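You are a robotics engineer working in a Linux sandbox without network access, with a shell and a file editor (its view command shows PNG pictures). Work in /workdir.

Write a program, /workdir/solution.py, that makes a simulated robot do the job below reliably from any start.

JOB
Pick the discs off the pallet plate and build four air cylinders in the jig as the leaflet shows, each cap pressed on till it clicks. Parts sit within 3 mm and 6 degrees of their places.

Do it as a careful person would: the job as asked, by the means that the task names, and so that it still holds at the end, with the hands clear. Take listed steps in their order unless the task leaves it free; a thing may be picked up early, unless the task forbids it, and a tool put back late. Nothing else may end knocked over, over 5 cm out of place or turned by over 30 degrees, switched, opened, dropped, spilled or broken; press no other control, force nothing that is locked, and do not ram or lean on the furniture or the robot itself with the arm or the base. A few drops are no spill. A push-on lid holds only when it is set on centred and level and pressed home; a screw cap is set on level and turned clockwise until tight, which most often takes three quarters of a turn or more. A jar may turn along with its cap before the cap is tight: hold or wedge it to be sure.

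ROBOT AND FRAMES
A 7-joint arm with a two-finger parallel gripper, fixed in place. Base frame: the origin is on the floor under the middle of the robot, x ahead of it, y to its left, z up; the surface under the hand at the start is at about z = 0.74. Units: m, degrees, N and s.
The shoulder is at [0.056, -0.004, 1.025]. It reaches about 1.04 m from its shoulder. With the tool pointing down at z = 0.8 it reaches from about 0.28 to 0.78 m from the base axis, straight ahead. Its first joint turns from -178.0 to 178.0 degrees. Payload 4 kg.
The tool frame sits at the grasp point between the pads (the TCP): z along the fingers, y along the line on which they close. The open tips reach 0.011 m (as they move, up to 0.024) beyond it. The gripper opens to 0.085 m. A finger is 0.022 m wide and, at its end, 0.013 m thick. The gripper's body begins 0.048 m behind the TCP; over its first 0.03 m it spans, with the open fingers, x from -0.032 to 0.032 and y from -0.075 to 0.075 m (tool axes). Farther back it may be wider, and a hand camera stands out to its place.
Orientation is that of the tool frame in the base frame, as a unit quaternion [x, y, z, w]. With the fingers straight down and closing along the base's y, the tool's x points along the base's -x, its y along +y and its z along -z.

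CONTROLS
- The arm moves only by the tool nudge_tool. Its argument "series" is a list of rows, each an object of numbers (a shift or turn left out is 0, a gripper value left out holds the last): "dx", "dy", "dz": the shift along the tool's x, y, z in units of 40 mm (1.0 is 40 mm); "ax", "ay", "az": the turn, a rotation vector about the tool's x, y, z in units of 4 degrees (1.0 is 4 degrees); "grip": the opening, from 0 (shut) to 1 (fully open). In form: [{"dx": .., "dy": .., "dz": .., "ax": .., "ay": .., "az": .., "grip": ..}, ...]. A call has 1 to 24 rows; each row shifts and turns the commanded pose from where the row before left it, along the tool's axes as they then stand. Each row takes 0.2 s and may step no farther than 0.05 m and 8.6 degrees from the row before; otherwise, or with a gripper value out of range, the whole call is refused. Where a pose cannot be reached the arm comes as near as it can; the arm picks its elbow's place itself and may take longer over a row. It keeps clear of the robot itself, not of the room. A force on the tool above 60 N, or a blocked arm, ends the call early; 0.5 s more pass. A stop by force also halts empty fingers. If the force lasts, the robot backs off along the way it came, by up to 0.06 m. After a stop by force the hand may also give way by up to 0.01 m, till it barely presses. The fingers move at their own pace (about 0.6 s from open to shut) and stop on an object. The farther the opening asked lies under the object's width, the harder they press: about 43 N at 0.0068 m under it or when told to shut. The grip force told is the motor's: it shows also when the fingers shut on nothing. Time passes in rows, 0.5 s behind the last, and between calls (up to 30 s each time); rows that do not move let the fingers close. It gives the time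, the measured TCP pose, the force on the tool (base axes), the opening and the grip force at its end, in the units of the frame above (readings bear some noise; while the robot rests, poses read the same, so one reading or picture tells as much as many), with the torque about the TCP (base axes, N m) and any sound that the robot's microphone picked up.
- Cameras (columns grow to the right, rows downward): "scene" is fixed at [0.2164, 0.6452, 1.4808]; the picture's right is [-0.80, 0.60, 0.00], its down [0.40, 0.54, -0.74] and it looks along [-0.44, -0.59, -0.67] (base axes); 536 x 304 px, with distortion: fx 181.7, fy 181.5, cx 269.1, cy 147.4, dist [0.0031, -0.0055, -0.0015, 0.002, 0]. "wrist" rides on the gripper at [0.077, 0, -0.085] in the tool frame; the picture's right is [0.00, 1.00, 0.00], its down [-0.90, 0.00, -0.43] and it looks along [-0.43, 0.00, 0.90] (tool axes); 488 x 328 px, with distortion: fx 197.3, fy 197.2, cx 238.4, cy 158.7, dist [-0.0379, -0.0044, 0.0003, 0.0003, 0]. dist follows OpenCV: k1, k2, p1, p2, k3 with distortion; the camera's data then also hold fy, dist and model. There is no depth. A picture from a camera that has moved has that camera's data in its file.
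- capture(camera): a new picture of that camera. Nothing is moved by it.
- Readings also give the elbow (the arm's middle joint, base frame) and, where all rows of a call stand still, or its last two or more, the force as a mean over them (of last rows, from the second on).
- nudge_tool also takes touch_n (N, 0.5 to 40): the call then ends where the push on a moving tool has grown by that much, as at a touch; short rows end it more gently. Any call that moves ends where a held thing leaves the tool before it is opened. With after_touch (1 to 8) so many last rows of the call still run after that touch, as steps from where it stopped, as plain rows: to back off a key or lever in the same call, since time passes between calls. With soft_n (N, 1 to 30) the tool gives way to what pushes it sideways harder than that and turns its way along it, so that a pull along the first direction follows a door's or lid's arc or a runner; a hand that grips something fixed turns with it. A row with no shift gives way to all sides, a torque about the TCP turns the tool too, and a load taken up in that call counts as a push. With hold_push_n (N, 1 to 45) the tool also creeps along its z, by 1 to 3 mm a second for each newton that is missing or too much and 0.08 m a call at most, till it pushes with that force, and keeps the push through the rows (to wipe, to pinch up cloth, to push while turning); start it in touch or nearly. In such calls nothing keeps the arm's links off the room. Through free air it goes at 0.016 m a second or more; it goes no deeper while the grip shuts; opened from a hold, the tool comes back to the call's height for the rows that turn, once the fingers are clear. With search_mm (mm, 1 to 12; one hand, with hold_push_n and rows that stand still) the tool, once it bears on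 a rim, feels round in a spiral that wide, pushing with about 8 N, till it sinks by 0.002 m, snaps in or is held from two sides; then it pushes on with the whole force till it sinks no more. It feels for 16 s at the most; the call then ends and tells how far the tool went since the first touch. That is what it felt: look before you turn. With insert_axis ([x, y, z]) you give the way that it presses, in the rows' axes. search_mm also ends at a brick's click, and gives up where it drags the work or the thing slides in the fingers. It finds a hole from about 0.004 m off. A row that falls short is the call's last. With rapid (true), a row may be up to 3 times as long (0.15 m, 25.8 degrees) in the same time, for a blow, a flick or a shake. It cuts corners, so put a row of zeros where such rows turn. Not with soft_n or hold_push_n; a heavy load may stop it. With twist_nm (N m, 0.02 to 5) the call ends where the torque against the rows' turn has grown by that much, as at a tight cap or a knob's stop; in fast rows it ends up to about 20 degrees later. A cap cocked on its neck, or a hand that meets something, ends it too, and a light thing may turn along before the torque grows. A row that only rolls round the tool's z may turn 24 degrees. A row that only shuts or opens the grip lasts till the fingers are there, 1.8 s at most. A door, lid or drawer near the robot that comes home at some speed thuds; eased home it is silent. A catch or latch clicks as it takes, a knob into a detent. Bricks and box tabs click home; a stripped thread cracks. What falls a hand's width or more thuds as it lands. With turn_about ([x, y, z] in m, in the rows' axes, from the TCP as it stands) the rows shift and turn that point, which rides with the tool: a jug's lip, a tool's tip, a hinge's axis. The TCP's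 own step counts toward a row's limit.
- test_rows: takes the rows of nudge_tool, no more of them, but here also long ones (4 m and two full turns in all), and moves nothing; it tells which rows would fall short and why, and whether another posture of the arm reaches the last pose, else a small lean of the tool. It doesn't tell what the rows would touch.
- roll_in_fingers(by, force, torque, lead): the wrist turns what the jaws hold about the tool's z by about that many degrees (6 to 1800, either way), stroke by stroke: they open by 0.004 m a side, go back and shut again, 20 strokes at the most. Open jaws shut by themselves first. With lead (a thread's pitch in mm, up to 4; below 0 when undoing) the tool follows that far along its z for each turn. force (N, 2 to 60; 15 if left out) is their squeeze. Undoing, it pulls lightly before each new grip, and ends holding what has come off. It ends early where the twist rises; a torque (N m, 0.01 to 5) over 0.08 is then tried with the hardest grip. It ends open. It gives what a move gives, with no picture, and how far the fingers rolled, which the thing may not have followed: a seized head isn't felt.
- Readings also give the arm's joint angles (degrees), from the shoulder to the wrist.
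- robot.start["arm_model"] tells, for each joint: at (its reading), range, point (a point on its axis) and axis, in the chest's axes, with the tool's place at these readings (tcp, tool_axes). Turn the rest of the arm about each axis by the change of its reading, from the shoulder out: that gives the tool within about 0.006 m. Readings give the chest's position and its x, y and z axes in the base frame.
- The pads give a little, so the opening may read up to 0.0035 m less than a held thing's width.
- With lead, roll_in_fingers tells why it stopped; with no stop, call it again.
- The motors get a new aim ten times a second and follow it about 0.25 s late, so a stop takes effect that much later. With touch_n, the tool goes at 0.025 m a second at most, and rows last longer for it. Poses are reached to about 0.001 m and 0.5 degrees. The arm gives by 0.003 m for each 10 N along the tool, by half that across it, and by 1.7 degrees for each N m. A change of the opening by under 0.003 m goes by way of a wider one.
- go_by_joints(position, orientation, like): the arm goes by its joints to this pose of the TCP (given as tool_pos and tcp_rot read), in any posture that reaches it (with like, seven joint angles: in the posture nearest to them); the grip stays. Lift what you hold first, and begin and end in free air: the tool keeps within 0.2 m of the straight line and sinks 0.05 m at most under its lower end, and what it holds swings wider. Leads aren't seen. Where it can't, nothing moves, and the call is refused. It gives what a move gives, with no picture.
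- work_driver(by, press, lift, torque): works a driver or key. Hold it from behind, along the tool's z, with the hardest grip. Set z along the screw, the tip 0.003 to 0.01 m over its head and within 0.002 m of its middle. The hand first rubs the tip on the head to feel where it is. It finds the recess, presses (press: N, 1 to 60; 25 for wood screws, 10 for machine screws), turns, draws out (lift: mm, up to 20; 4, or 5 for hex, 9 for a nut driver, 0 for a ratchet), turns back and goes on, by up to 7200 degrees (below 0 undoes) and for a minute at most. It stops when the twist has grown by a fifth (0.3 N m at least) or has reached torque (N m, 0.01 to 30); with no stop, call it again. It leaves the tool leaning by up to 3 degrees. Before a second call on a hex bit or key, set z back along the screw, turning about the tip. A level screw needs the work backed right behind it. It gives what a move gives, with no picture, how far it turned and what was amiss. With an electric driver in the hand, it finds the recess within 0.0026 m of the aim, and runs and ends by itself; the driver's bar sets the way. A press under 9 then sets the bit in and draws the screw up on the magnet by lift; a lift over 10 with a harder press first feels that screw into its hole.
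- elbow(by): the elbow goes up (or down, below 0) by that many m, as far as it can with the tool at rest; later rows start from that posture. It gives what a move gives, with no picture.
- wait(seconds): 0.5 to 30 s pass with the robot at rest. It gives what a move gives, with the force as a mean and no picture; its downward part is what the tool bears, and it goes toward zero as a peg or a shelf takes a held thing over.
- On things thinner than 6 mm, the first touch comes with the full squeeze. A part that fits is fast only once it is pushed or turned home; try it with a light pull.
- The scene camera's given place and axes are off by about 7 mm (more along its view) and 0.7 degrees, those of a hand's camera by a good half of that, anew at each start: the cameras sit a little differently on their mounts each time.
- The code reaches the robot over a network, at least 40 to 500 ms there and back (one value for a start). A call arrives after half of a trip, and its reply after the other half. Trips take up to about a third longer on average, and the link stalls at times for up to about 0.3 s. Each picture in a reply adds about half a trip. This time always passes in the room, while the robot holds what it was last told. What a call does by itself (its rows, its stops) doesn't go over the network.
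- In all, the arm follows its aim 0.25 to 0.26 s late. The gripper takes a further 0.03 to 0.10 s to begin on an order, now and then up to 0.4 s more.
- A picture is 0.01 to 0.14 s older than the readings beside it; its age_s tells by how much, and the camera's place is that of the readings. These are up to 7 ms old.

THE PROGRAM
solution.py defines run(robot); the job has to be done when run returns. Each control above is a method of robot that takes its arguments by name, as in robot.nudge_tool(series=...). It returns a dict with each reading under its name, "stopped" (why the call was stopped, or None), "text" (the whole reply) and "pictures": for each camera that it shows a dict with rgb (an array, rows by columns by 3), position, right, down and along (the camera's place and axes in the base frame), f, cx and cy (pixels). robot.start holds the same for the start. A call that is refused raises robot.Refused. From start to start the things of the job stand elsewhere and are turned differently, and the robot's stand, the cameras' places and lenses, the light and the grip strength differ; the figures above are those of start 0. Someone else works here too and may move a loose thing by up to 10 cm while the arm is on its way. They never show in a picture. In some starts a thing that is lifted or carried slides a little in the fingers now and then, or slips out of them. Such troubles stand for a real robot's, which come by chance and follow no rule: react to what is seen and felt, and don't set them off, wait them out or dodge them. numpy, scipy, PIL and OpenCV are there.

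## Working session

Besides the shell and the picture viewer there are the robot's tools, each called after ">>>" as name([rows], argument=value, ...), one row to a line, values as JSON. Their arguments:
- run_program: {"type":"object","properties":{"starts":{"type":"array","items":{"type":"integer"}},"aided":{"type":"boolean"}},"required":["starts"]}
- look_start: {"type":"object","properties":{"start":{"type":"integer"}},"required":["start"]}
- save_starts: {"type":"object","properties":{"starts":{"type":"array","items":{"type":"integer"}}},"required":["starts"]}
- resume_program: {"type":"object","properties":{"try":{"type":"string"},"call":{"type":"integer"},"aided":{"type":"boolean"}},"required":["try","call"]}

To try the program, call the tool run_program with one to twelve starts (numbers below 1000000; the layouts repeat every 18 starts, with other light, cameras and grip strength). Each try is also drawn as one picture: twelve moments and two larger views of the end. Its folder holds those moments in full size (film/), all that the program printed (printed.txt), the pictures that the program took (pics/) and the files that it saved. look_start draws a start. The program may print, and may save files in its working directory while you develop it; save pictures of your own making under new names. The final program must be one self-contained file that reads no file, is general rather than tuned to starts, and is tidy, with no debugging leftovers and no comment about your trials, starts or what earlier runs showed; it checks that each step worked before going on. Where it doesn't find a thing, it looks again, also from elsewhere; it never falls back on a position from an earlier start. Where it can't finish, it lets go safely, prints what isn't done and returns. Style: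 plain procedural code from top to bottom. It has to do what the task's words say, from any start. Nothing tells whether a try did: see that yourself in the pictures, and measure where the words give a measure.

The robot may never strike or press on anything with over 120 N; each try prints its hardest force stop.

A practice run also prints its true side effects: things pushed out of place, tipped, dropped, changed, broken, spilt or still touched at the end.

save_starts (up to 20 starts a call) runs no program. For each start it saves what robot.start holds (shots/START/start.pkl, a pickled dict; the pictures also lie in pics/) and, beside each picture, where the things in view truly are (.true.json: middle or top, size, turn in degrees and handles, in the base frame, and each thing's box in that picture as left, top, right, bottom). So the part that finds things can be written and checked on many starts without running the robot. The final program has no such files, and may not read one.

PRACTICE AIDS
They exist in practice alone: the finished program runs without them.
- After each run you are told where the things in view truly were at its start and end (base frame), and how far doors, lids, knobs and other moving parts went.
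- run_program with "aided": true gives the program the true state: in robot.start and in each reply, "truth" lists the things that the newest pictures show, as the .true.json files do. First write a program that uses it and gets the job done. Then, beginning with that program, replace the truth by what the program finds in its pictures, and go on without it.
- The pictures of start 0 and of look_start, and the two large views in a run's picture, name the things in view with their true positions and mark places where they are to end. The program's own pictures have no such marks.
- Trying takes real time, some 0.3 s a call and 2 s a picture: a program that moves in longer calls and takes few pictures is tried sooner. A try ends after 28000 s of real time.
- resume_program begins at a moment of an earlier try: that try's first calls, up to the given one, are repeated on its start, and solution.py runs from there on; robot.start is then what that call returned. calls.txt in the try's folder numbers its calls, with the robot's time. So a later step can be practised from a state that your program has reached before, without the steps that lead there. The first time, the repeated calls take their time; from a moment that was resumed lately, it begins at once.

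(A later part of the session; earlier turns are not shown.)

```bash
cd /workdir && sed -n 1031,1570p solution.py
```

```text
# ---------------------------------------------------------------- picking up and setting down

# Where a part is gripped (radius, from and to above its foot), and the fingertips' height on it for fitting.
HANDLES = {'disc': (0.02, 0.0, 0.025, 0.011), 'short disc': (0.02, 0.0, 0.022, 0.010),
           'piston': (0.0048, 0.008, 0.031, 0.023), 'spring': (0.0075, 0.0, 0.011, 0.0035),
           'cap': (0.02, 0.004, 0.008, 0.0015)}
LEAST_LEAN, MOST_LEAN = -35, 62


def loose_parts():
    return [part for part in world['parts'] if 'built' not in part]


def forget(part):
    world['parts'] = [other for other in world['parts'] if other is not part]


def clearance(heights, openings, pos, rot, margin):
    """For each pose, how far the hand could sink at any of the openings, with a margin to the sides."""
    pads, rest = (np.vstack(group) for group in zip(*map(hand_points, openings)))
    return np.minimum(headroom(widened(heights, margin), pads, pos, rot),
                      headroom(widened(heights, margin + 0.006), rest, pos, rot) - 0.003)


def plan_grasp(part, daring):
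    """The best grasp across a part; a direct one holds it as it is needed for fitting."""
    shape, centre, axis = part['shape'], part['pose'][:3], part['pose'][3:]
    radius, low, high, tips = HANDLES[shape]
    foot, tilt = centre - axis * height(shape) / 2, angle_between(axis, UP)
    yaw, lean, offset = grid(np.arange(-180, 180, 7.5), np.arange(-180, 180, 10), np.linspace(-0.009, 0.009, 7)).T
    rot = frame(axis) @ tool_rotation(yaw, lean)
    direct = (lean == 0) & (tilt < (1 if shape == 'spring' else 40))
    between = np.where(direct[:, None], foot + tips * axis, foot + (low + high) / 2 * axis + 0.006 * rot[..., 2])
    pos = between + offset[:, None] * rot[..., 0] - tip_depth(2 * radius) * rot[..., 2]
    effort = strain(pos, rot)
    keep = (rot[:, 2, 2] < -0.4) & (np.abs(rot[:, 2, 1]) < 0.5) & (effort < 1.1) & (np.abs(lean) < 180)
    pos, rot, lean, direct, effort = (values[keep] for values in (pos, rot, lean, direct, effort))
    if shape == 'spring':
        lean = wrap(2 * lean - 30) / 2 + 15
    askew = np.abs(lean - np.clip(lean, LEAST_LEAN, MOST_LEAN))
    body = surface(part)
    heights = painted(obstacles(part), body[np.linalg.norm(np.cross(body - centre, axis), axis=1) > radius + 0.001])
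    handle = foot + np.linspace(low, high, 12)[:, None] * axis
    plans = []
    for gap in (0.0035, 0.007):
        openings = 2 * radius + np.array([0, gap, 2 * gap])
        lifted = pos + np.maximum(0.001 - clearance(heights, openings, pos, rot, 0.001), 0)[:, None] * UP
        across, _, along = ((handle - lifted[:, None]) @ rot).transpose(2, 0, 1)
        bite = np.minimum(0.011 - np.abs(across), tip_depth(2 * radius) - along).max(1)
        corners = lifted[:, None] + grid([-0.011, 0.011], [0], [tip_depth(2 * radius)]) @ rot.transpose(0, 2, 1)
        drop = np.maximum(-dot(corners - foot, axis).min(1), 0)
        cost = (np.where(direct, 0, 4 + askew / 10 + 8 * ramp(askew, 75, 95) + drop / 0.004)
                + 2 * effort + 8 * ramp(effort, 0.75, 1.1) + 6 * ramp(bite, 0.006, 0.001) + 100 * (bite < 0.0002)
                + 10 * (bite < 0.002) * (np.abs(lean) < 35)
                + np.abs(across).min(1) / 0.008 + 3 * np.abs(rot[:, 2, 1]) + (1 + rot[:, 2, 2]) + 0.8 * (gap < 0.005)
                + sum(0.7 * (clearance(heights, openings[::2], lifted, rot, margin) < 0)
                      for margin in (0.002, 0.004, 0.007))
                + angle_between(rot[..., 0], arm['aim_rot'][:, 0]) / 400 + daring * rng.random(len(pos)))
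        best = cost.argmin() if len(cost) else None
        if best is not None and cost[best] < 100:
            grounded = clearance(heights, openings[2:], lifted[[best]], rot[[best]], 0.001)[0] < 0.005
            plans.append({'cost': cost[best], 'pos': lifted[best], 'rot': rot[best], 'opening': openings[2],
                          'direct': direct[best], 'shallow': grounded and bite[best] < 0.004})
    return min(plans, key=lambda plan: plan['cost'], default=None)


def holds(part):
    return abs(arm['opening'] - 2 * HANDLES[part['shape']][0]) < 0.0025


def pick(robot, part, grasp):
    """Grip a part and lift it; a shallow grasp goes down to what the part lies on and squeezes gently."""
    pos, rot, shallow = grasp['pos'], grasp['rot'], grasp['shallow']
    width = 2 * HANDLES[part['shape']][0]
    above = pos + (surface(part)[:, 2].max() - (pos + tip_depth(width) * rot[:, 2])[2] + 0.014) * UP
    grip(robot, grasp['opening'])
    travel(robot, above, rot)
    sinking = (tip_depth(grasp['opening']) - tip_depth(width)) * rot[2, 2]
    if move(robot, pos - shallow * (sinking + 0.003) * UP, rot, 0.002 if shallow else 0.003, touch=3):
        if arm['pos'][2] > pos[2] + 0.003:
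            raise Trouble('the fingers met something on the way down')
        move(robot, arm['aim'] + sinking * UP, rot)
    grip(robot, width - (0.004 if shallow else 0.0075))
    if not holds(part):
        grip(robot, grasp['opening'])
        raise Trouble('the fingers did not close on the part')
    centre, axis = (part['pose'][:3] - arm['pos']) @ arm['rot'], part['pose'][3:] @ arm['rot']
    part['in_hand'], arm['load'] = np.r_[centre * [1, 0, 1], unit(axis * [1, 0, 1])], part
    move(robot, pos + 0.02 * UP, rot, 0.01)


def let_go(robot, part):
    """Open the fingers, note where the part was left and rise clear of it."""
    held = part['in_hand']
    part['pose'], arm['load'] = np.r_[arm['pos'] + arm['rot'] @ held[:3], arm['rot'] @ held[3:]], None
    grip(robot, 2 * HANDLES[part['shape']][0] + 0.012)
    move(robot, arm['aim'] + 0.03 * UP, step=0.015)


def set_down(robot, part):
    """Stand the held part on a clear patch of the mat, as upright as the hand can turn it."""
    heights, held = obstacles(part), part['in_hand']
    room = cv2.distanceTransform((heights < TABLE + 0.001).astype(np.uint8), cv2.DIST_L2, 5) * MAP_CELL
    spots = grid(np.arange(0.3, 0.8, 0.02), np.arange(-0.6, 0.6, 0.02), [TABLE])
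    spots = spots[on_bench(spots, 0.045) & (room[cells(spots)] > 0.035)]
    merit = (np.linalg.norm((spots - arm['pos'])[:, :2], axis=1) / 0.25 + 3 * ramp(room[cells(spots)], 0.07, 0.035)
             + 10 * strain(spots + 0.03 * UP, np.tile(tool_rotation(0), (len(spots), 1, 1))) + ~on_bench(spots, 0.08))
    leans = np.linspace(LEAST_LEAN, MOST_LEAN, 21)
    index, yaw, lean = grid(np.argsort(merit)[:150:5], np.arange(-180, 180, 15), leans).T
    rot, index = tool_rotation(yaw, lean), index.astype(int)
    axis = rot @ held[3:]
    tilt = angle_between(np.abs(axis) if part['shape'] == 'spring' else axis, UP)
    pos = spots[index] + depth_below(part['shape'], axis)[:, None] * UP - rot @ held[:3]
    width = 2 * HANDLES[part['shape']][0]
    drop = np.maximum(-clearance(heights, [width, width + 0.012], pos, rot, 0.006), 0)
    effort = strain(pos, rot)
    best = np.argmin(merit[index] + tilt / 6 + drop / 0.003 + 2 * effort + 20 * (effort > 0.8)
                     + angle_between(rot[..., 0], arm['aim_rot'][:, 0]) / 180)
    pos, rot = pos[best] + drop[best] * UP, rot[best]
    travel(robot, pos + 0.016 * UP, rot, part)
    move(robot, pos - 0.008 * UP, rot, 0.002, touch=3)
    let_go(robot, part)
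    part['pose'][2:] = np.r_[TABLE + height(part['shape']) / 2, UP]


def regain(robot):
    """Rise from where the hand is, and bring a twisted arm back into its usual posture."""
    for rise in (0.02, 0.03):
        with suppress(Trouble):
            move(robot, arm['aim'] + rise * UP, step=0.015)
    if arm['joints'][5] < 0 or np.abs(arm['joints'][[2, 4]]).max() > 100:
        with suppress(Trouble):
            move(robot, np.r_[min(arm['aim'][0], world['jig'][0] + 0.1), arm['aim'][1], max(arm['aim'][2], HOME[2])])
        go_home(robot)


def recover(robot):
    """After a trouble: set down what is still held, or look for what has fallen."""
    part, where = arm['load'], arm['pos']
    regain(robot)
    if part and holds(part):
        set_down(robot, part)
    elif part:
        arm['load'] = None
        forget(part)
        world['disc_lost'] = STEPS[part['shape']] == 0
        grip(robot, FULL_OPENING)
        search_near(robot, np.r_[where[:2], 0.755], 0.22, 0.14)
    if part and np.abs(where[:2] - world['jig'][:2]).max() < 0.15:
        check_jig(robot)


def promise(part):
    """How likely a part is to be what it seems, after the vain tries at its place."""
    return part['likeness'] - 0.1 * sum(np.linalg.norm(part['pose'][:2] - spot) < 0.008 for spot in world['vain'])


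def inspect(robot, part):
    """Look closely at a part; gives it as it is now seen, or None if it isn't there."""
    centre = part['pose'][:3]
    grip(robot, FULL_OPENING)
    if over_jig(part):
        check_jig(robot)
    else:
        search_near(robot, centre, 0.16, 0.06, 2 if centre[2] > PALLET[4] else 3)
    near = [other for other in loose_parts() if np.linalg.norm(other['pose'][:2] - centre[:2]) < 0.04]
    for other in near:
        other['inspected'] = True
    alike = [other for other in near if (other['shape'], other['colour']) == (part['shape'], part['colour'])]
    if not alike:
        world['vain'].append(centre[:2])
    return min(alike, key=lambda other: np.linalg.norm(other['pose'][:3] - centre), default=None)


def lift(robot, part, daring):
    """Pick a part up; gives the grasp, or None if the fingers have no room."""
    world['vain'].append(part['pose'][:2])
    grasp = plan_grasp(part, daring)
    if grasp:
        pick(robot, part, grasp)
        world['vain'].pop()
    return grasp


def set_aside(robot, part, daring):
    """Move a part that is in the way to a clear patch."""
    part = inspect(robot, part)
    if part and lift(robot, part, daring):
        set_down(robot, part)


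def search(robot, shape, daring):
    """Look for a missing part: among the unclear ones, all over the bench and jig, under caps that lie aslant."""
    unclear = [part for part in loose_parts() if part['colour'] == 'silver' and part['likeness'] < 0.32
               and 'inspected' not in part]
    if unclear and STEPS[shape] < 3 and not world['searches']:
        unclear[-1]['inspected'] = True
        inspect(robot, unclear[-1])
        return
    covers = [part for part in loose_parts() if part['shape'] == 'cap' and part['pose'][5] < 0.99]
    world['searches'] += 1
    world['disc_lost'] = STEPS[shape] == 0
    if shape == 'spring' and covers and world['searches'] > 1:
        place = covers[0]['pose'][:3].copy()
        set_aside(robot, covers[0], daring)
        search_near(robot, place, 0.16, 0.06)
    else:
        grip(robot, FULL_OPENING)
        search_bench(robot)
        check_jig(robot)


def take(robot, shape, colour, daring, first):
    """Try to get a part of that kind into the hand, held for fitting; gives it, or None if more has to be done."""
    part = max((part for part in first or loose_parts() if (part['shape'], part['colour']) == (shape, colour)),
               key=promise, default=None)
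    if not part or promise(part) < 0:
        search(robot, shape, daring)
        return None
    last_seen = part['pose'][:3]
    part = inspect(robot, part)
    if not part:
        search_near(robot, last_seen, 0.23, 0.13)
        return None
    grasp = lift(robot, part, daring)
    if grasp and grasp['direct']:
        return part
    if grasp:
        set_down(robot, part)
    else:
        others = [other for other in loose_parts() if other is not part]
        nearest = min(others, key=lambda other: np.linalg.norm(other['pose'][:3] - last_seen), default=part)
        set_aside(robot, nearest, daring)
    return None


# ---------------------------------------------------------------- building

def level_turn(pos, opening, stack):
    """An easy turn of the upright tool at a place, with room for the fingers beside the stack."""
    rot = tool_rotation(np.arange(-180, 180, 15))
    spots = np.tile(pos, (len(rot), 1))
    others = [surface(part) for part in world['parts'] if not any(part is own for own in (arm['load'], *stack))]
    heights = painted(world['ground'], np.vstack(others)) if others else world['ground']
    cost = (3 * strain(spots, rot) + angle_between(rot[..., 0], arm['aim_rot'][:, 0]) / 180
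            + sum(3 * (clearance(heights, [opening], spots, rot, margin) < 0.001) for margin in (0.002, 0.006)))
    return rot[cost.argmin()]


def middle_of(number):
    stack = world['stacks'][number]
    return stack[0]['pose'][:2] if stack else placed(POCKETS, world['jig'])[number, :2]


def rim_of(number):
    return POCKET_FLOOR + height(CYLINDERS[number][0][0])


def seat_of(number, step):
    """The height at which the foot of a cylinder's part rests."""
    return (POCKET_FLOOR, BORE_FLOOR, BORE_FLOOR + 0.006, rim_of(number) - 0.004)[step]


def build_in(part, number):
    stack = world['stacks'][number]
    part['pose'][2:] = np.r_[seat_of(number, len(stack)) + height(part['shape']) / 2, UP]
    part['built'] = number
    stack.append(part)


def fit(robot, part, number):
    """Lower the held part into or onto a cylinder until it is seated or threaded, and let go."""
    shape, step, rim = part['shape'], STEPS[part['shape']], rim_of(number)
    held, width = part['in_hand'], 2 * HANDLES[shape][0]
    foot = held[:3] - held[3:] * height(shape) / 2
    entry = (JIG_TOP, rim, ROD_TOP, ROD_TOP)[step]
    end = max(seat_of(number, step), rim + tip_depth(width) - foot[2]) if step else POCKET_FLOOR
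    rot = level_turn(np.r_[middle_of(number), end + foot[2]], width + 0.012, world['stacks'][number])
    origin = np.r_[middle_of(number), 0] - rot @ foot
    travel(robot, origin + (max(entry, 0.775) + 0.016) * UP, rot, part)
    for shift in np.vstack([np.zeros(3), 0.002 * RING[::4]]):
        if shift.any():
            move(robot, origin + shift + (entry + 0.005) * UP, rot)
        if not move(robot, origin + shift + (end - 0.004) * UP, rot, 0.002, touch=3) or not holds(part):
            raise Trouble(f'the {shape} did not meet its seat')
        depth = entry + origin[2] - arm['pos'][2]
        if depth > (0.003 if step else -0.0015):
            break
    else:
        raise Trouble(f'the {shape} did not go in')
    if step or depth > 0.004:
        let_go(robot, part)
    else:
        seat_disc(robot, part, number)
    build_in(part, number)


def feel_in(robot, opening):
    """Bear on a part that has stopped on a rim and feel round until it sinks in; then set the opening and rise."""
    act(robot, 'nudge_tool', series=[{}], hold_push_n=10, search_mm=4)
    grip(robot, opening)
    act(robot, 'nudge_tool', series=[{'dz': -0.375}] * 2)
    arm['aim'], arm['aim_rot'] = arm['pos'], arm['rot']


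def seat_disc(robot, part, number):
    """Work a held disc that has stopped short into its pocket, and feel with the fingertips that it is down."""
    rot, opening = arm['aim_rot'], 0.024
    feel_in(robot, 0.052)
    part['pose'], arm['load'] = np.r_[middle_of(number), POCKET_FLOOR + height(part['shape']) / 2, UP], None
    home = np.r_[middle_of(number), rim_of(number) + tip_depth(opening)]
    grip(robot, opening)
    move(robot, home + 0.012 * UP, rot)
    move(robot, home - 0.004 * UP, step=0.002, touch=6)
    gap = arm['pos'][2] - home[2]
    regain(robot)
    if gap > 0.0015:
        raise Trouble('the disc is not down in its pocket')


def meet_cap(robot, home, rot):
    """Bring the fingertips down over a cap; gives the place at which they touch it early, or else its home."""
    move(robot, home + 0.018 * UP, rot)
    return np.array(arm['aim'] if move(robot, home + 0.004 * UP, rot, 0.002, touch=3) else home)


def press_cap(robot, number):
    """Work a cap over the rod and press it with the fingertips on both sides; tells whether it has clicked."""
    stack, opening = world['stacks'][number], 0.017
    home = np.r_[stack[1]['pose'][:2], seat_of(number, 3) + height('cap') + tip_depth(opening)]
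    rot = level_turn(home, opening, stack)
    grip(robot, opening)
    travel(robot, home + 0.028 * UP, rot)
    top = meet_cap(robot, home, rot)
    for _ in range(2):
        if top[2] - tip_depth(opening) > ROD_TOP:
            feel_in(robot, opening)
            top = meet_cap(robot, home, rot)
    for depth in (0.005, 0.005, 0.006, 0.006):
        earlier = arm['clicks']
        move(robot, top - depth * UP, rot, 0.0015)
        top[2] = max(top[2], arm['pos'][2])
        move(robot, top + 0.004 * UP, rot, 0.005)
        if 0 < earlier == arm['clicks']:
            break
    stack[3]['pose'][2] = top[2] - tip_depth(opening) - height('cap') / 2
    regain(robot)
    clicks, arm['clicks'] = arm['clicks'], 0
    return clicks > 0


def map_stacks():
    """Enter the discs and pistons in the jig into the map of floors."""
    map_fixtures()
    for stack in world['stacks']:
        if stack:
            points = surface(stack[0])
            bore = np.linalg.norm((points - stack[0]['pose'][:3])[:, :2], axis=1) < BORES['disc'][0]
            points[bore, 2] = BORE_FLOOR + 0.006 * (len(stack) > 1)
            world['floor'] = painted(world['floor'], points)


def take_out(number):
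    """Count a cylinder's topmost part as loose again."""
    part = world['stacks'][number].pop()
    del part['built']
    return part


def judge_seat(views, number):
    """Enter whether the views show a part of this step in its seat on a cylinder."""
    stack, step = world['stacks'][number], world['step']
    shape, colour = CYLINDERS[number][step]
    pose, value = fit_place(shape, 'changed', views, middle_of(number), seat_of(number, step), 0.002)
    part = {'shape': shape, 'colour': tint(shape, pose, views) if step < 2 else colour, 'pose': pose, 'likeness': value}
    changed = np.mean([view['changed'][covered(view, [surface(part)[::7]]) > 0].mean() for view in views])
    evidence = value - likeness(shape, 'plain', pose[None], world['before'], 0.8)[0] + changed / 2
    if len(stack) > step and evidence < 0.18:
        forget(take_out(number))
    elif len(stack) == step and evidence > 0.2 and (step or part['colour'] == colour):
        floors = np.arange(seat_of(number, step), ROD_TOP, 0.003)
        other, better = fit_leaning(shape, 'changed', views, pose, 0.01, floors)
        centred = abs(other[5]) > 0.985 and np.linalg.norm(other[:2] - pose[:2]) < 0.0035
        if better < value + 0.02 or (step > 0 and (better < value + 0.05 or centred)):
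            world['parts'] = [loose for loose in world['parts'] if not overlap(part, loose)] + [part]
            build_in(part, number)


def read_jig(views):
    """Find what is fitted and what lies loose on the jig, from how it has changed in this step."""
    step = world['step']
    for view, earlier in zip(views, world['before']):
        view['changed'] = changes(view, earlier)
    for number, stack in enumerate(world['stacks']):
        judge_seat(views, number)
        if 0 < len(stack) < 4:
            disc = stack[0]
            disc['pose'], disc['likeness'] = fit_place(disc['shape'], CUES[disc['colour']], views, disc['pose'],
                                                       POCKET_FLOOR, 0.003)
            for part in stack[1:]:
                part['pose'][:2] = disc['pose'][:2]
    map_stacks()
    built = [surface(part)[::7] for stack in world['stacks'] for part in stack]
    done = [np.vstack([surface(part)[::7] for part in stack]) for stack in world['stacks'] if len(stack) > step]
    for view in views:
        jig, finished_ones = (cv2.dilate(covered(view, solids), np.ones((5, 5)))
                              for solids in (world['pieces']['jig'] + built, done))
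        view['odd'] = np.where(jig, view['changed'] * (1 - finished_ones), view['odd'])
    if len(done) < 4:
        find_parts(views, (world['jig'][:2] - 0.095, world['jig'][:2] + 0.095), on_jig=True)


def check_jig(robot):
    """Look at the jig from the same places as before this step."""
    grip(robot, FULL_OPENING)
    views = []
    for earlier in world['before']:
        travel(robot, *earlier['stand'])
        views.append({**capture(robot), 'stand': earlier['stand']})
    read_jig(views)
    return views


def misfit(number):
    """Whether a part of the wrong colour has fallen into a cylinder."""
    return any(part['colour'] != colour for part, (_, colour) in zip(world['stacks'][number], CYLINDERS[number]))


def clear_out(robot, number, daring):
    """Take a cylinder's topmost part off and set it down on the mat."""
    part = take_out(number)
    if lift(robot, part, daring):
        set_down(robot, part)


def finished(number):
    """Whether this step is done on a cylinder."""
    stack = world['stacks'][number]
    return len(stack) > world['step'] and not misfit(number) and (len(stack) < 4 or 'clicked' in stack[3])


def advance(robot, number, daring):
    """Do the next thing that this step needs on a cylinder."""
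    stack, step = world['stacks'][number], world['step']
    shape, colour = CYLINDERS[number][step]
    in_the_way = [part for part in loose_parts() if np.linalg.norm(part['pose'][:2] - middle_of(number)) < 0.041
                  and (promise(part) > 0.15 or part['likeness'] > 0.33)]
    if wrong := list(filter(misfit, range(len(CYLINDERS)))):
        clear_out(robot, wrong[0], daring)
    elif in_the_way and (len(stack) > step or (in_the_way[0]['shape'], in_the_way[0]['colour']) != (shape, colour)):
        set_aside(robot, in_the_way[0], daring)
    elif len(stack) == step:
        if part := take(robot, shape, colour, daring, in_the_way):
            fit(robot, part, number)
    elif any(press_cap(robot, number) for _ in range(2)):
        stack[3]['clicked'] = True
    else:
        clear_out(robot, number, daring)


def add_part(robot, number):
    """Put this step's part on a cylinder, trying again after troubles."""
    troubles = world['searches'] = 0
    troubled = False
    for attempt in range(30):
        if not troubled and (finished(number) or world['searches'] > 3 or attempt > 24):
            return
        try:
            if troubled:
                recover(robot)
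            else:
                advance(robot, number, troubles)
            troubled = False
        except Trouble as trouble:
            print(f'cylinder {number + 1}, {CYLINDERS[number][world["step"]][0]}: {trouble}')
            troubles, troubled = troubles + 1, True


def do_step(robot):
    """Do one step of the leaflet on all cylinders and see that it is done."""
    for _ in range(3):
        for number in range(len(CYLINDERS)):
            add_part(robot, number)
            if arm['load']:
                raise Trouble('a part could not be set down')
        try:
            views = check_jig(robot)
        except Trouble:
            regain(robot)
            continue
        if all(map(finished, range(len(CYLINDERS)))):
            world['before'] = views
            return
    raise Trouble('a step could not be finished')


def withdraw(robot):
    """Put down what is still held and take the hand clear of the work."""
    if arm['load']:
        with suppress(Trouble):
            move(robot, np.r_[arm['aim'][:2], TABLE + 0.025], step=0.003, touch=3)
        with suppress(Trouble):
            let_go(robot, arm['load'])
    with suppress(Trouble):
        regain(robot)


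def report():
    """Print what is left to do on each cylinder."""
    for number, (stack, wanted) in enumerate(zip(world['stacks'], CYLINDERS)):
        left = [f'fit the {colour} {shape}' for shape, colour in wanted[len(stack) - misfit(number):]]
        if not any('clicked' in part for part in stack):
            print(f'Not done on cylinder {number + 1}: {", ".join(left + ["press the cap home"])}.')


def run(robot):
    arm.update(clicks=0, load=None)
    world.update(parts=[], stacks=[[] for _ in CYLINDERS], vain=[], step=0, searches=0, disc_lost=False)
    note(robot.start)
    arm['aim'], arm['aim_rot'] = arm['pos'], arm['rot']
    set_up_camera(robot.start)
    try:
        go_home(robot)
        survey(robot)
        for step in range(4):
            world['step'] = step
            do_step(robot)
        print('All four cylinders are built.')
    except (Trouble, ArithmeticError, LookupError, ValueError, cv2.error) as trouble:
        print(f'Stopped: {trouble}.')
        report()
    withdraw(robot)
```

>>> run_program(starts=[200,201,202,203,204,205,206,207,208,209,210,211], aided=false)

```text
start 200: the program ran to its end; ended at 1746 s after 650 calls; force stops 0; side effects: none; picture: runs/036_start200/film.png
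truly, at the start (base frame, m): cylinder disc middle [0.509, 0.383, 0.798], turned -90.0 degrees; rod piston middle [0.722, -0.25, 0.755], turned -56.0 degrees; return spring middle [0.567, -0.128, 0.753], turned 89.0 degrees; cylinder disc middle [0.571, 0.257, 0.797], turned -90.0 degrees; rod piston middle [0.545, -0.184, 0.763], turned -151.0 degrees; return spring middle [0.564, -0.309, 0.747], turned 178.0 degrees; cylinder disc middle [0.571, 0.383, 0.798], turned -90.0 degrees; rod piston middle [0.508, -0.329, 0.755], turned -94.0 degrees; cylinder disc middle [0.509, 0.257, 0.798], turned -90.0 degrees; rod piston middle [0.648, -0.065, 0.755], turned -19.0 degrees; return spring middle [0.456, -0.181, 0.753], turned 32.0 degrees; cylinder cap middle [0.569, -0.056, 0.744], turned -28.0 degrees; cylinder cap middle [0.618, 0.019, 0.744], turned -139.0 degrees; cylinder cap middle [0.627, -0.358, 0.744], turned 94.0 degrees; cylinder cap middle [0.42, -0.245, 0.744], turned -7.0 degrees; pallet plate middle [0.54, 0.32, 0.767], turned 0.0 degrees
truly, at the end (base frame, m): cylinder disc middle [0.538, 0.031, 0.768], turned -110.0 degrees; rod piston middle [0.538, 0.031, 0.776], turned -40.0 degrees; cylinder disc middle [0.462, 0.031, 0.767], turned -89.0 degrees; rod piston middle [0.538, 0.106, 0.776], turned -148.0 degrees; cylinder disc middle [0.538, 0.107, 0.768], turned -101.0 degrees; rod piston middle [0.462, 0.031, 0.776], turned -49.0 degrees; cylinder disc middle [0.462, 0.108, 0.768], turned -105.0 degrees; rod piston middle [0.463, 0.107, 0.776], turned -18.0 degrees; cylinder cap middle [0.462, 0.031, 0.781], turned -35.0 degrees; cylinder cap middle [0.539, 0.031, 0.781], turned -139.0 degrees; cylinder cap middle [0.538, 0.107, 0.781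], turned 87.0 degrees; cylinder cap middle [0.462, 0.108, 0.781], turned -7.0 degrees; pallet plate middle [0.54, 0.32, 0.767], turned 0.0 degrees; leaflet middle [0.804, 0.03, 0.873], turned -90.0 degrees
cylinder 4, disc: stopped in row 1: the held thing left the tool; the commanded pose is now the measured one
cylinder 3, piston: stopped in row 1: the held thing left the tool; the commanded pose is now the measured one
All four cylinders are built.

start 201: the simulator could not run this start; take another

start 202: the simulator could not run this start; take another

start 203: the simulator could not run this start; take another

start 204: the program did not end by itself; ended at 103 s after 48 calls; force stops 0; side effects: none; picture: runs/036_start204/film.png
truly, at the start (base frame, m): cylinder disc middle [0.559, 0.333, 0.798], turned -90.0 degrees; rod piston middle [0.631, -0.253, 0.763], turned -169.0 degrees; return spring middle [0.546, -0.29, 0.753], turned 127.0 degrees; cylinder disc middle [0.621, 0.207, 0.797], turned -90.0 degrees; rod piston middle [0.703, -0.075, 0.755], turned -83.0 degrees; return spring middle [0.451, -0.356, 0.745], turned 161.0 degrees; cylinder disc middle [0.621, 0.333, 0.798], turned -90.0 degrees; rod piston middle [0.457, -0.416, 0.755], turned 121.0 degrees; return spring middle [0.739, -0.208, 0.745], turned 46.0 degrees; cylinder disc middle [0.559, 0.207, 0.798], turned -90.0 degrees; rod piston middle [0.511, -0.143, 0.763], turned 90.0 degrees; return spring middle [0.584, -0.383, 0.745], turned -47.0 degrees; cylinder cap middle [0.645, -0.016, 0.749], turned -171.0 degrees; cylinder cap middle [0.535, 0.116, 0.754], turned 74.0 degrees; cylinder cap middle [0.455, -0.208, 0.744], turned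 -66.0 degrees; cylinder cap middle [0.671, -0.384, 0.744], turned 104.0 degrees
truly, at the end (base frame, m): cylinder disc middle [0.559, 0.333, 0.798], turned -90.0 degrees; rod piston middle [0.631, -0.253, 0.763], turned -169.0 degrees; return spring middle [0.546, -0.29, 0.753], turned 127.0 degrees; cylinder disc middle [0.621, 0.207, 0.797], turned -90.0 degrees; rod piston middle [0.703, -0.075, 0.755], turned -83.0 degrees; return spring middle [0.451, -0.356, 0.745], turned 161.0 degrees; cylinder disc middle [0.621, 0.333, 0.798], turned -90.0 degrees; rod piston middle [0.457, -0.416, 0.755], turned 121.0 degrees; return spring middle [0.739, -0.208, 0.745], turned 46.0 degrees; cylinder disc middle [0.559, 0.207, 0.798], turned -90.0 degrees; rod piston middle [0.511, -0.143, 0.763], turned 90.0 degrees; cylinder cap middle [0.645, -0.016, 0.749], turned -171.0 degrees; cylinder cap middle [0.535, 0.116, 0.754], turned 74.0 degrees; cylinder cap middle [0.455, -0.208, 0.744], turned -66.0 degrees; cylinder cap middle [0.671, -0.384, 0.744], turned 104.0 degrees; leaflet middle [0.842, 0.105, 0.873], turned -88.0 degrees

start 205: the simulator could not run this start; take another

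start 206: the program ran to its end; ended at 1943 s after 735 calls; force stops 0; side effects: none; picture: runs/036_start206/film.png
truly, at the start (base frame, m): cylinder disc middle [0.659, 0.283, 0.798], turned -90.0 degrees; rod piston middle [0.927, -0.375, 0.755], turned -129.0 degrees; cylinder disc middle [0.721, 0.157, 0.797], turned -90.0 degrees; rod piston middle [0.629, -0.154, 0.755], turned 92.0 degrees; return spring middle [0.834, -0.358, 0.745], turned -10.0 degrees; cylinder disc middle [0.721, 0.283, 0.798], turned -90.0 degrees; rod piston middle [0.734, -0.143, 0.755], turned 7.0 degrees; return spring middle [0.569, -0.192, 0.745], turned -74.0 degrees; cylinder disc middle [0.659, 0.157, 0.798], turned -90.0 degrees; rod piston middle [0.494, -0.039, 0.755], turned -152.0 degrees; return spring middle [0.865, -0.255, 0.745], turned 137.0 degrees; cylinder cap middle [0.772, -0.035, 0.744], turned 84.0 degrees; cylinder cap middle [0.729, -0.22, 0.752], turned 172.0 degrees; cylinder cap middle [0.787, 0.032, 0.747], turned 69.0 degrees; cylinder cap middle [0.612, -0.314, 0.752], turned 166.0 degrees
truly, at the end (base frame, m): cylinder disc middle [0.612, 0.007, 0.768], turned -134.0 degrees; rod piston middle [0.687, -0.069, 0.776], turned -47.0 degrees; cylinder disc middle [0.612, -0.069, 0.767], turned -102.0 degrees; rod piston middle [0.612, -0.069, 0.776], turned 101.0 degrees; cylinder disc middle [0.687, 0.007, 0.768], turned -101.0 degrees; rod piston middle [0.687, 0.007, 0.776], turned 7.0 degrees; cylinder disc middle [0.687, -0.068, 0.768], turned -91.0 degrees; rod piston middle [0.612, 0.008, 0.776], turned -152.0 degrees; cylinder cap middle [0.687, 0.007, 0.781], turned 71.0 degrees; cylinder cap middle [0.612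, -0.069, 0.779], turned 171.0 degrees; cylinder cap middle [0.687, -0.068, 0.781], turned 51.0 degrees; cylinder cap middle [0.612, 0.007, 0.781], turned 176.0 degrees; pallet plate middle [0.69, 0.219, 0.767], turned 0.0 degrees; leaflet middle [0.948, 0.053, 0.873], turned -90.0 degrees
All four cylinders are built.

start 207: the program ran to its end; ended at 1496 s after 567 calls; force stops 0; side effects: none; picture: runs/036_start207/film.png
truly, at the start (base frame, m): cylinder disc middle [0.459, 0.383, 0.798], turned -90.0 degrees; rod piston middle [0.541, -0.157, 0.763], turned -51.0 degrees; return spring middle [0.377, 0.19, 0.745], turned 74.0 degrees; cylinder disc middle [0.521, 0.257, 0.797], turned -90.0 degrees; rod piston middle [0.315, -0.052, 0.755], turned -55.0 degrees; return spring middle [0.692, -0.174, 0.745], turned 108.0 degrees; cylinder disc middle [0.521, 0.383, 0.798], turned -90.0 degrees; rod piston middle [0.464, -0.174, 0.763], turned -37.0 degrees; return spring middle [0.504, -0.344, 0.745], turned -47.0 degrees; cylinder disc middle [0.459, 0.257, 0.798], turned -90.0 degrees; rod piston middle [0.627, -0.1, 0.755], turned -158.0 degrees; return spring middle [0.481, -0.221, 0.753], turned 45.0 degrees; cylinder cap middle [0.45, -0.365, 0.744], turned 133.0 degrees; cylinder cap middle [0.625, -0.277, 0.744], turned 83.0 degrees; cylinder cap middle [0.363, -0.313, 0.744], turned -56.0 degrees; cylinder cap middle [0.349, -0.138, 0.744], turned 121.0 degrees
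truly, at the end (base frame, m): cylinder disc middle [0.488, 0.032, 0.768], turned -85.0 degrees; rod piston middle [0.413, 0.107, 0.776], turned -50.0 degrees; cylinder disc middle [0.413, 0.032, 0.767], turned -90.0 degrees; rod piston middle [0.413, 0.032, 0.776], turned -26.0 degrees; cylinder disc middle [0.488, 0.107, 0.768], turned -104.0 degrees; rod piston middle [0.488, 0.106, 0.776], turned -37.0 degrees; cylinder disc middle [0.412, 0.107, 0.768], turned -91.0 degrees; rod piston middle [0.488, 0.032, 0.776], turned -159.0 degrees; cylinder cap middle [0.488, 0.032, 0.781], turned 125.0 degrees; cylinder cap middle [0.412, 0.107, 0.781], turned 75.0 degrees; cylinder cap middle [0.488, 0.107, 0.781], turned -57.0 degrees; cylinder cap middle [0.413, 0.032, 0.781], turned 166.0 degrees; pallet plate middle [0.49, 0.32, 0.767], turned 0.0 degrees; leaflet middle [0.764, 0.07, 0.873], turned -90.0 degrees
All four cylinders are built.

start 208: the simulator could not run this start; take another

start 209: the simulator could not run this start; take another

start 210: the simulator could not run this start; take another

start 211: the simulator could not run this start; take another
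```

```bash
cd /workdir; ls runs | tail -15; for d in runs/036_*; do echo == $d; ls $d | tr '\n' ' '; echo; cat $d/printed.txt 2>/dev/null | tail -5; tail -3 $d/calls.txt 2>/dev/null | cut -c1-200; done; free -g; nproc; df -h /workdir /tmp; du -sh runs; cat /sys/fs/cgroup/memory.max /sys/fs/cgroup/memory.peak /sys/fs/cgroup/memory.events 2>/dev/null
```

```text
035_start122
035_start125
035_start96
036_start200
036_start201
036_start202
036_start203
036_start204
036_start205
036_start206
036_start207
036_start208
036_start209
036_start210
036_start211
== runs/036_start200
calls.txt film film.png pics printed.txt solution.py 
cylinder 4, disc: stopped in row 1: the held thing left the tool; the commanded pose is now the measured one
cylinder 3, piston: stopped in row 1: the held thing left the tool; the commanded pose is now the measured one
All four cylinders are built.
648 1740.7 s capture
649 1743.7 s nudge_tool
650 1745.6 s nudge_tool
== runs/036_start201
pics printed.txt solution.py 
== runs/036_start202
pics printed.txt solution.py 
== runs/036_start203
pics printed.txt solution.py 
== runs/036_start204
calls.txt film film.png pics printed.txt solution.py 
46 100.7 s nudge_tool
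47 102.0 s wait
48 102.4 s capture
== runs/036_start205
pics printed.txt solution.py 
== runs/036_start206
calls.txt film film.png pics printed.txt solution.py 
All four cylinders are built.
733 1938.1 s capture
734 1941.3 s nudge_tool
735 1943.3 s nudge_tool
== runs/036_start207
calls.txt film film.png pics printed.txt solution.py 
All four cylinders are built.
565 1490.3 s capture
566 1493.5 s nudge_tool
567 1495.5 s nudge_tool
== runs/036_start208
pics printed.txt solution.py 
== runs/036_start209
pics printed.txt solution.py 
== runs/036_start210
pics printed.txt solution.py 
== runs/036_start211
pics printed.txt solution.py 
               total        used        free      shared  buff/cache   available
Mem:               3           0           3           0           0           3
Swap:              0           0           0
2
Filesystem      Size  Used Avail Use% Mounted on
/dev/vda        252G  3.9G   78G   5% /
/dev/vda        252G  3.9G   78G   5% /
2.5G	runs
```

```bash
cd /workdir && for d in runs/036_*; do echo $d $(ls $d/pics | wc -l) $(ls -lt --time-style=full-iso $d/pics | sed -n 2p | awk '{print $7,$9}') $(stat -c %y $d/solution.py); done; dmesg 2>/dev/null | tail -20; free -m; ps aux --sort=-rss | head -8 | cut -c1-200
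```

```text
runs/036_start200 208 00:00:00.000000000 000_scene.json 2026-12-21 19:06:29.246636404 +0000
runs/036_start201 42 00:00:00.000000000 000_scene.json 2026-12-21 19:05:52.756977686 +0000
runs/036_start202 42 00:00:00.000000000 000_scene.json 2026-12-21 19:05:23.101735746 +0000
runs/036_start203 42 00:00:00.000000000 000_scene.json 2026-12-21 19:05:22.586962248 +0000
runs/036_start204 34 00:00:00.000000000 000_scene.json 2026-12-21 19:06:26.966242627 +0000
runs/036_start205 42 00:00:00.000000000 000_scene.json 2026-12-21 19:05:23.781556617 +0000
runs/036_start206 216 00:00:00.000000000 000_scene.json 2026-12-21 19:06:28.366732186 +0000
runs/036_start207 180 00:00:00.000000000 000_scene.json 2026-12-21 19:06:26.388153634 +0000
runs/036_start208 42 00:00:00.000000000 000_scene.json 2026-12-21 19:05:57.134315752 +0000
runs/036_start209 42 00:00:00.000000000 000_scene.json 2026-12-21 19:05:52.499877383 +0000
runs/036_start210 42 00:00:00.000000000 000_scene.json 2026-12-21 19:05:23.688376456 +0000
runs/036_start211 42 00:00:00.000000000 000_scene.json 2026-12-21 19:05:54.516263149 +0000
               total        used        free      shared  buff/cache   available
Mem:            3987         354        3668          13         177        3632
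Swap:              0           0           0
USER       PID %CPU %MEM    VSZ   RSS TTY      STAT START   TIME COMMAND
root         1  0.9  0.3  67716 13456 ?        S<Ll 16:21   1:59 /process_api --firecracker-init --addr 0.0.0.0:2024 --max-ws-buffer-size 32768 --block-local-connections --log-vsock-port 5002 --contro
agent    29467  0.0  0.1   7112  4204 ?        R    19:45   0:00 ps aux --sort=-rss
agent    29469  0.0  0.0   7696  3376 ?        S    19:45   0:00 cut -c1-200
agent     1001  0.0  0.0   5792  3232 ?        Ss   16:23   0:00 bash /dev/fd/3
agent    29468  0.0  0.0   7696  3164 ?        S    19:45   0:00 head -8
agent    29365  0.0  0.0   5792  3032 ?        S    19:45   0:00 bash /dev/fd/3
```

```bash
cd /workdir && cat dev/ev.py; ls dev; cat dev/dbg.py | head -120; ls runs/036_start201/pics | head -8; cat runs/036_start201/pics/$(ls runs/036_start201/pics | sed -n 5p) | head -50
```

```text
# replay the finder on a run's dumps; list misses and phantoms. usage: ev.py run [a-b] [v]
import sys; sys.path.insert(0,'/workdir/dev')
from off import *
G=build('p1','p2','p3','p4','p5','p6','p7'); W=G['world']
NM={'cylinder disc':'disc','rod piston':'piston','cylinder cap':'cap','return spring':'spring'}
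def replay(G,it):
    W=G['world']; G['map_fixtures'](); W['dbg']=[]; W['searches']=0
    V=load_item(G,it); J=W['jig']; W['disc_lost']=it.get('disc_lost',False); W['step']=it.get('step',0)
    W['stacks']=[sorted([p for p in W['parts'] if p.get('built')==n],key=lambda p:G['STEPS'][p['shape']]) for n in range(4)]
    for p in W['parts']: p['pose']=p['pose'].copy()
    if it['kind']=='check':
        W['before']=[G['make_view'](v['picture'],v['pos'],v['opening']) for v in it['before']]
        G['read_jig'](V); R=(J[:2]-.095,J[:2]+.095)
    else:
        if any(W['stacks']): G['map_stacks']()
        R=it['region']; G['find_parts'](V,R)
    return V,np.array(R)
if __name__=='__main__':
    run=sys.argv[1]; a,b=map(int,sys.argv[2].split('-')) if len(sys.argv)>2 else (0,9999); verbose=len(sys.argv)>3
    D=open_dump(G,run); J=W['jig']; O=np.r_[J[:2],.74]; known={}
    for it in D['dump']:
        if it['kind'] not in('find','check') or not a<=it['call']<=b or (it['kind']=='check' and 'before' not in it): continue
        V,R=replay(G,it); o=[]
        TT=[t for t in it['truth'] if t['name'] in NM]
        ins=lambda p,m=0.015:(p[:2]>R[0]+m).all() and (p[:2]<R[1]-m).all()
        for q in W['parts']:
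            if 'built' in q or not ins(q['pose'],0): continue
            C=[t for t in TT if NM[t['name']] in q['shape']]; k=[np.linalg.norm(t['centre']-q['pose'][:3]) for t in C]
            ok=k and min(k)<0.008; tilt=G['angle_between'](q['pose'][3:],G['UP'])
            d='%s%s%s T%d L%.2f/%.2f'%(q['colour'][0],q['shape'][:2].upper(),np.rint((q['pose'][:3]-O)*1e3).astype(int).tolist(),tilt,q['likeness'],q.get('share',0))
            if ok:
                T=C[np.argmin(k)]
                if verbose or min(k)>0.003 or abs(tilt-T['tilt'])>12 and q['shape']!='spring': o.append(d+' e%.1f T%d'%(min(k)*1e3,T['tilt']))
            elif len(V)<6 or verbose or q['likeness']<0.3: o.append('!'+d)
        for t in TT:
            if ins(np.array(t['centre'])) and not any(NM[t['name']] in q['shape'] and np.linalg.norm(t['centre']-q['pose'][:3])<0.008 for q in W['parts']):
                o.append('MISS %s%s T%d'%(NM[t['name']],np.rint((t['centre']-O)*1e3).astype(int).tolist(),t['tilt']))
        if it['kind']=='check' and (verbose or os.environ.get('T')): o.append(' '.join('%d%s%s %.2f/%.2f %s' % (n + 1, s[:2], '*' * b, v, e, c[0] if isinstance(c, str) else c) for n, s, b, v, e, c in W['dbg']))
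        if o: print(it['call'],it['kind'][0],len(V),' | '.join(o).replace(', ',','),flush=True)
base.py
base2.py
cache.pkl
collect1.py
collect2.py
dbg.py
ev.py
exp1.py
exp2.py
flip.py
lay.py
off.py
p1.py
p2.py
p3.py
p4.py
p5.py
p6.py
p7.py
sheet.py
sub.py
t1.py
t10.py
t11.py
t12.py
t13.py
t14.py
t15.py
t16.py
t17.py
t18.py
t19.py
t2.py
t20.py
t21.py
t22.py
t23.py
t24.py
t25.py
t26.py
t27.py
t28.py
t29.py
t3.py
t30.py
t31.py
t32.py
t33.py
t34.py
t35.py
t36.py
t37.py
t38.py
t39.py
t4.py
t40.py
t5.py
t50.py
t51.py
t52.py
t53.py
t54.py
t6.py
t7.py
t8.py
t9.py
vis0.py
x1.py
x2.py


# ======== development logging (not part of the final program)
import pickle, time, traceback
LOG = open('log.txt', 'w'); CAP = 1300; WALL = {}; T0 = time.time(); CALLS = []; DUMP = []; TRUTH = []
def log(*a):
    print('%4d' % len(CALLS), *a, file=LOG, flush=True)
LAST = ['']; HEARD = []
_print = print
def print(*a, **k):
    if 'file' not in k: LAST.append(str(a[0])); log('PRINT', str(a[0])[:90])
    if 'file' in k or not str(a[0]).startswith('cylinder'): _print(*a, **k)
def mm(v):
    return (np.array(v) * 1000).round(1).tolist()
NM = {'cylinder disc': 'disc', 'rod piston': 'piston', 'cylinder cap': 'cap', 'return spring': 'spring'}
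def true_of(part, centre=None):
    centre = part['pose'][:3] if centre is None else centre
    C = [t for t in TRUTH if t['name'] in NM and NM[t['name']] in part['shape']]
    if not C: return ''
    t = min(C, key=lambda t: np.linalg.norm(t['centre'] - centre))
    return ' err%s T%d' % (mm(centre - t['centre']), t['tilt'])
def desc(p):
    return '%s %s %s T%d L%.2f%s' % (p['colour'], p['shape'], np.rint((p['pose'][:3] - [*world['jig'][:2], TABLE]) * 1000).astype(int).tolist(), angle_between(p['pose'][3:], UP), p['likeness'], '/%.2f' % p['share'] if 'share' in p else '')
DROPS = (0.08, 0.15, 0.15, 0.15); DROP = {'plan': None, 'done': set()}; drng = np.random.default_rng(int(time.time() * 1000) % 100000)
def inject(r, name, k):
    p = arm.get('load')
    if name != 'nudge_tool' or not p or DROP['plan'] is None or 'dx' not in k['series'][0]: return None
    pos, rot = arm['pos'].copy(), arm['rot'].copy()
    for i, row in enumerate(k['series']):
        pos = pos + rot @ np.array([row['dx'], row['dy'], row['dz']]) * 0.04
        rot = rot @ Rotation.from_rotvec(np.array([row['ax'], row['ay'], row['az']]) * 4, degrees=True).as_matrix()
        if np.linalg.norm(pos[:2] - DROP['plan'][0]) <= DROP['plan'][1]:
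            w = 2 * HANDLES[p['shape']][0]; DROP['plan'] = None
            rows = [dict(x) for x in k['series'][:i + 1]]
            rows[max(i - 1, 0)]['grip'] = (w + 0.004) / 0.085
            r.nudge_tool(series=rows + [{}])
            reply = r.nudge_tool(series=[{'grip': (w - 0.0075) / 0.085}])
            log('INJECTED DROP', p['colour'], p['shape'], np.rint((np.array(reply['tool_pos']) - [*world['jig'][:2], TABLE]) * 1000).tolist())
            return {**reply, 'stopped': 'the held thing left the tool (injected)'}
def plan_drop(robot, p, n):
    log('fit', p['shape'], n + 1); DROP['plan'] = None
    if (world['step'], n) not in DROP['done'] and drng.random() < DROPS[world['step']]:
        DROP['done'].add((world['step'], n)); d = np.linalg.norm(arm['pos'][:2] - middle_of(n))
        DROP['plan'] = middle_of(n), max(d * drng.random() ** 2.5, 0.004)
class Proxy:
    def __init__(s, r): s.r = r; s.start = r.start; s.Refused = r.Refused
    def __getattr__(s, name):
        def call(**k):
            if len(CALLS) > CAP: raise RuntimeError('call cap')
            t0 = time.time(); reply = inject(s.r, name, k) or getattr(s.r, name)(**k); WALL[name] = WALL.get(name, 0) + time.time() - t0
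            if name == 'elbow': log('    elbow', np.round(CALLS[-1][2]['joint angles'] or 0).tolist(), '->', np.round(reply['joint angles']).tolist())
            if name == 'capture' and 'truth' in reply:
                T = reply['truth']; TRUTH[:] = T['things'] if isinstance(T, dict) else T
            CALLS.append((name, k, {key: reply.get(key) for key in ('tool_pos', 'tcp_rot', 'ft_force', 'grip_width', 'stopped', 'joint angles', 'time_s')}))
            H = [l for l in reply['text'].split('\n') if l.startswith('heard')]
            if H: log('   ', H); HEARD.extend(H)
            if reply.get('stopped'): log('    stop:', 'touch' if 'as much as was asked' in reply['stopped'] else reply['stopped'][:200], mm(reply['tool_pos']), reply['ft_force'], mm(reply['grip_width']))
            if 'search_mm' in k: log('    search:', mm(reply['tool_pos']), reply['time_s'] - CALLS[-2][2]['time_s'])
            return reply
        return call
def wrap_fn(name, before=None, after=None):
    fn = globals()[name]
    def w(*a, **k):
        if before: before(*a, **k)
        t = time.process_time(); r = fn(*a, **k)
        if after: after(r, time.process_time() - t, *a, **k)
        return r
    globals()[name] = w
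def raw(views): return [dict(zip(('picture', 'pos', 'opening'), v['source'])) for v in views]
def after_find(r, t, views, region, on_jig=False):
    low, high = np.array(region)
    log('find %dviews %.0fs:' % (len(views), t), ' | '.join(desc(p) for p in loose_parts() if (p['pose'][:2] > low).all() and (p['pose'][:2] < high).all() and (len(views) < 6 or p['likeness'] < 0.3 or p['pose'][5] < 0.99)), *['MISS %s %s T%d' % (NM[t['name']], np.rint((np.array(t['centre']) - [*world['jig'][:2], TABLE]) * 1000).astype(int).tolist(), t['tilt']) for t in TRUTH if t['name'] in NM and (t['centre'][:2] > low + 0.015).all() and (t['centre'][:2] < high - 0.015).all() and not any(NM[t['name']] in p['shape'] and np.linalg.norm(t['centre'] - p['pose'][:3]) < 0.008 for p in world['parts'])])
def before_find(views, region, on_jig=False):
    if on_jig: return
    DUMP.append(dict(kind='find', step=world.get('step', 0), disc_lost=world['disc_lost'], call=len(CALLS), views=raw(views), region=region, parts=[dict(p) for p in world['parts']], truth=list(TRUTH)))
wrap_fn('find_parts', before_find, after_find)
wrap_fn('calibrate', None, lambda r, t, v: log('calibrate', r, mm(arm['mount_error']), mm(world['jig'][:2]), round(world['jig'][2], 2), np.round(arm.get('dbg', [0, 0])[1:], 2)))
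wrap_fn('plan_grasp', None, lambda g, t, p, d: log('grasp', desc(p) + true_of(p), '->', g and 'cost %.1f direct %d bite %.1f open %.0f yaw %d lean %d roll %d (%.1fs)' % (g['cost'], g['direct'], g['bite'] * (-1e3 if g['shallow'] else 1e3), g['opening'] * 1e3, np.degrees(np.arctan2(g['rot'][1, 0], g['rot'][0, 0])), np.degrees(np.arcsin(g['rot'][2, 0])), np.degrees(np.arcsin(g['rot'][2, 1])), t)))
wrap_fn('pick', None, lambda r, t, robot, p, g: log('picked width', mm(arm['opening']), 'in hand', mm(p['in_hand'][:3]), 'joints', arm['joints'].round().tolist()))
wrap_fn('set_down', None, lambda r, t, robot, p: log('set down', desc(p)))
wrap_fn('fit', plan_drop, lambda r, t, robot, p, n: log('FITTED', desc(p)))
wrap_fn('press_cap', None, lambda r, t, robot, n: log('PRESSED', r, sum('snap' in l for l in HEARD), [(mm(c[2]['tool_pos'][2] - tip_depth(0.017) - 0.008), c[2]['ft_force'][2]) for c in CALLS[-9:] if c[2]['ft_force'] and c[2]['ft_force'][2] > 3]))
wrap_fn('recover', lambda robot: log('TROUBLE', LAST[-1][:60], mm(arm['pos']), mm(arm['opening']), arm['joints'].round().tolist()))
wrap_fn('search_bench', lambda robot: log('SEARCH BENCH'))
def after_check(views, t, robot):
    log('   tests', ' '.join('%d%s%s %.2f/%.2f %s' % (n + 1, s[:2], '*' * b, v, e, c[0] if isinstance(c, str) else c) for n, s, b, v, e, c in world['dbg'])); world['dbg'].clear()
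    log('check', ' | '.join('L%.2f' % s[0]['likeness'] + true_of(s[0]) for s in world['stacks'] if s))
wrap_fn('check_jig', None, after_check)
wrap_fn('read_jig', lambda views: DUMP.append(dict(kind='check', step=world['step'], disc_lost=world['disc_lost'], before=raw(world['before']), call=len(CALLS), views=raw(views), parts=[{**p, 'pose': p['pose'].copy()} for p in world['parts']], truth=list(TRUTH))))
_move = move
def move(robot, pos, rot=None, step=0.04, touch=None):
    p = arm.get('load')
    if HOVER and p and touch and TRUTH:
        v = capture(robot); c = arm['pos'] + arm['rot'] @ p['in_hand'][:3]
        C = [t for t in TRUTH if t['name'] in NM and NM[t['name']] in p['shape']]
        t = min(C, key=lambda t: np.linalg.norm(t['centre'] - c)) if C else None
        if t: log('    hover: held true-believed (tool)', mm((t['centre'] - c) @ arm['rot']), 'T', t['tilt'], 'arm err', mm((arm['pos'] - pos)[:2]), 'true-target', mm((t['centre'] - (pos + arm['rot'] @ p['in_hand'][:3]))[:2]))
        DUMP.append(dict(kind='hover', call=len(CALLS), views=raw([v]), part=dict(p), truth=list(TRUTH), rot=arm['rot'], parts=[dict(p) for p in world['parts']]))
    return _move(robot, pos, rot, step, touch)
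HOVER = False; PULL = False
wrap_fn('feel_in', lambda robot, o: log('FEEL IN', mm(arm['pos'])))
def pull(robot, number):
    grip(robot, 0.047); c = middle_of(number)
    rot = level_turn(np.r_[c, 0.8], 0.047, world['stacks'][number]); z = rim_of(number) + 0.001 + tip_depth(0.04)
    travel(robot, np.r_[c, z + 0.03], rot); move(robot, np.r_[c, z], rot, 0.003, touch=3)
    grip(robot, 0.036); tag = 'tips %.1f w %s' % ((arm['pos'][2] - tip_depth(0.04)) * 1e3, mm(arm['opening']))
    move(robot, np.r_[c, z + 0.003], rot, 0.001); capture(robot)
    log('PULL', number + 1, tag, [(t['name'].split()[1], t['foot_top_z'][0]) for t in TRUTH if t['name'] in NM and np.linalg.norm(t['centre'][:2] - c) < 0.02])
    move(robot, np.r_[c, z], rot, 0.002); grip(robot, 0.052); regain(robot)
_run = run
def run(robot):
    try:
        robot = Proxy(robot); _run(robot)
        if PULL:
            for n in range(4):
                if len(world['stacks'][n]) == 4: pull(robot, n)
    except Exception:
        log(traceback.format_exc()); print('CRASH', traceback.format_exc()[-300:])
    log('END cpu %.0f' % time.process_time(), 'time', CALLS[-1][2]['time_s'], 'wall', round(time.time() - T0), {k: (round(v), sum(c[0] == k for c in CALLS)) for k, v in WALL.items()})
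    pickle.dump(dict(calls=CALLS, dump=DUMP, world={k: world.get(k) for k in ('jig', 'tray', 'pallet', 'leaflet')},
000_scene.json
000_scene.png
000_wrist.json
000_wrist.png
005_wrist.json
005_wrist.png
009_wrist.json
009_wrist.png
{"position": [0.4819, -0.1258, 1.1346], "right": [-1.0, 0.0029, 0.0027], "down": [0.0038, 0.9031, 0.4293], "along": [-0.0012, 0.4293, -0.9031], "f": 197.3, "cx": 238.4, "cy": 158.7, "fy": 197.2, "dist": [-0.0379, -0.0044, 0.0003, 0.0003, 0], "model": "radial", "age_s": 0.101}
```

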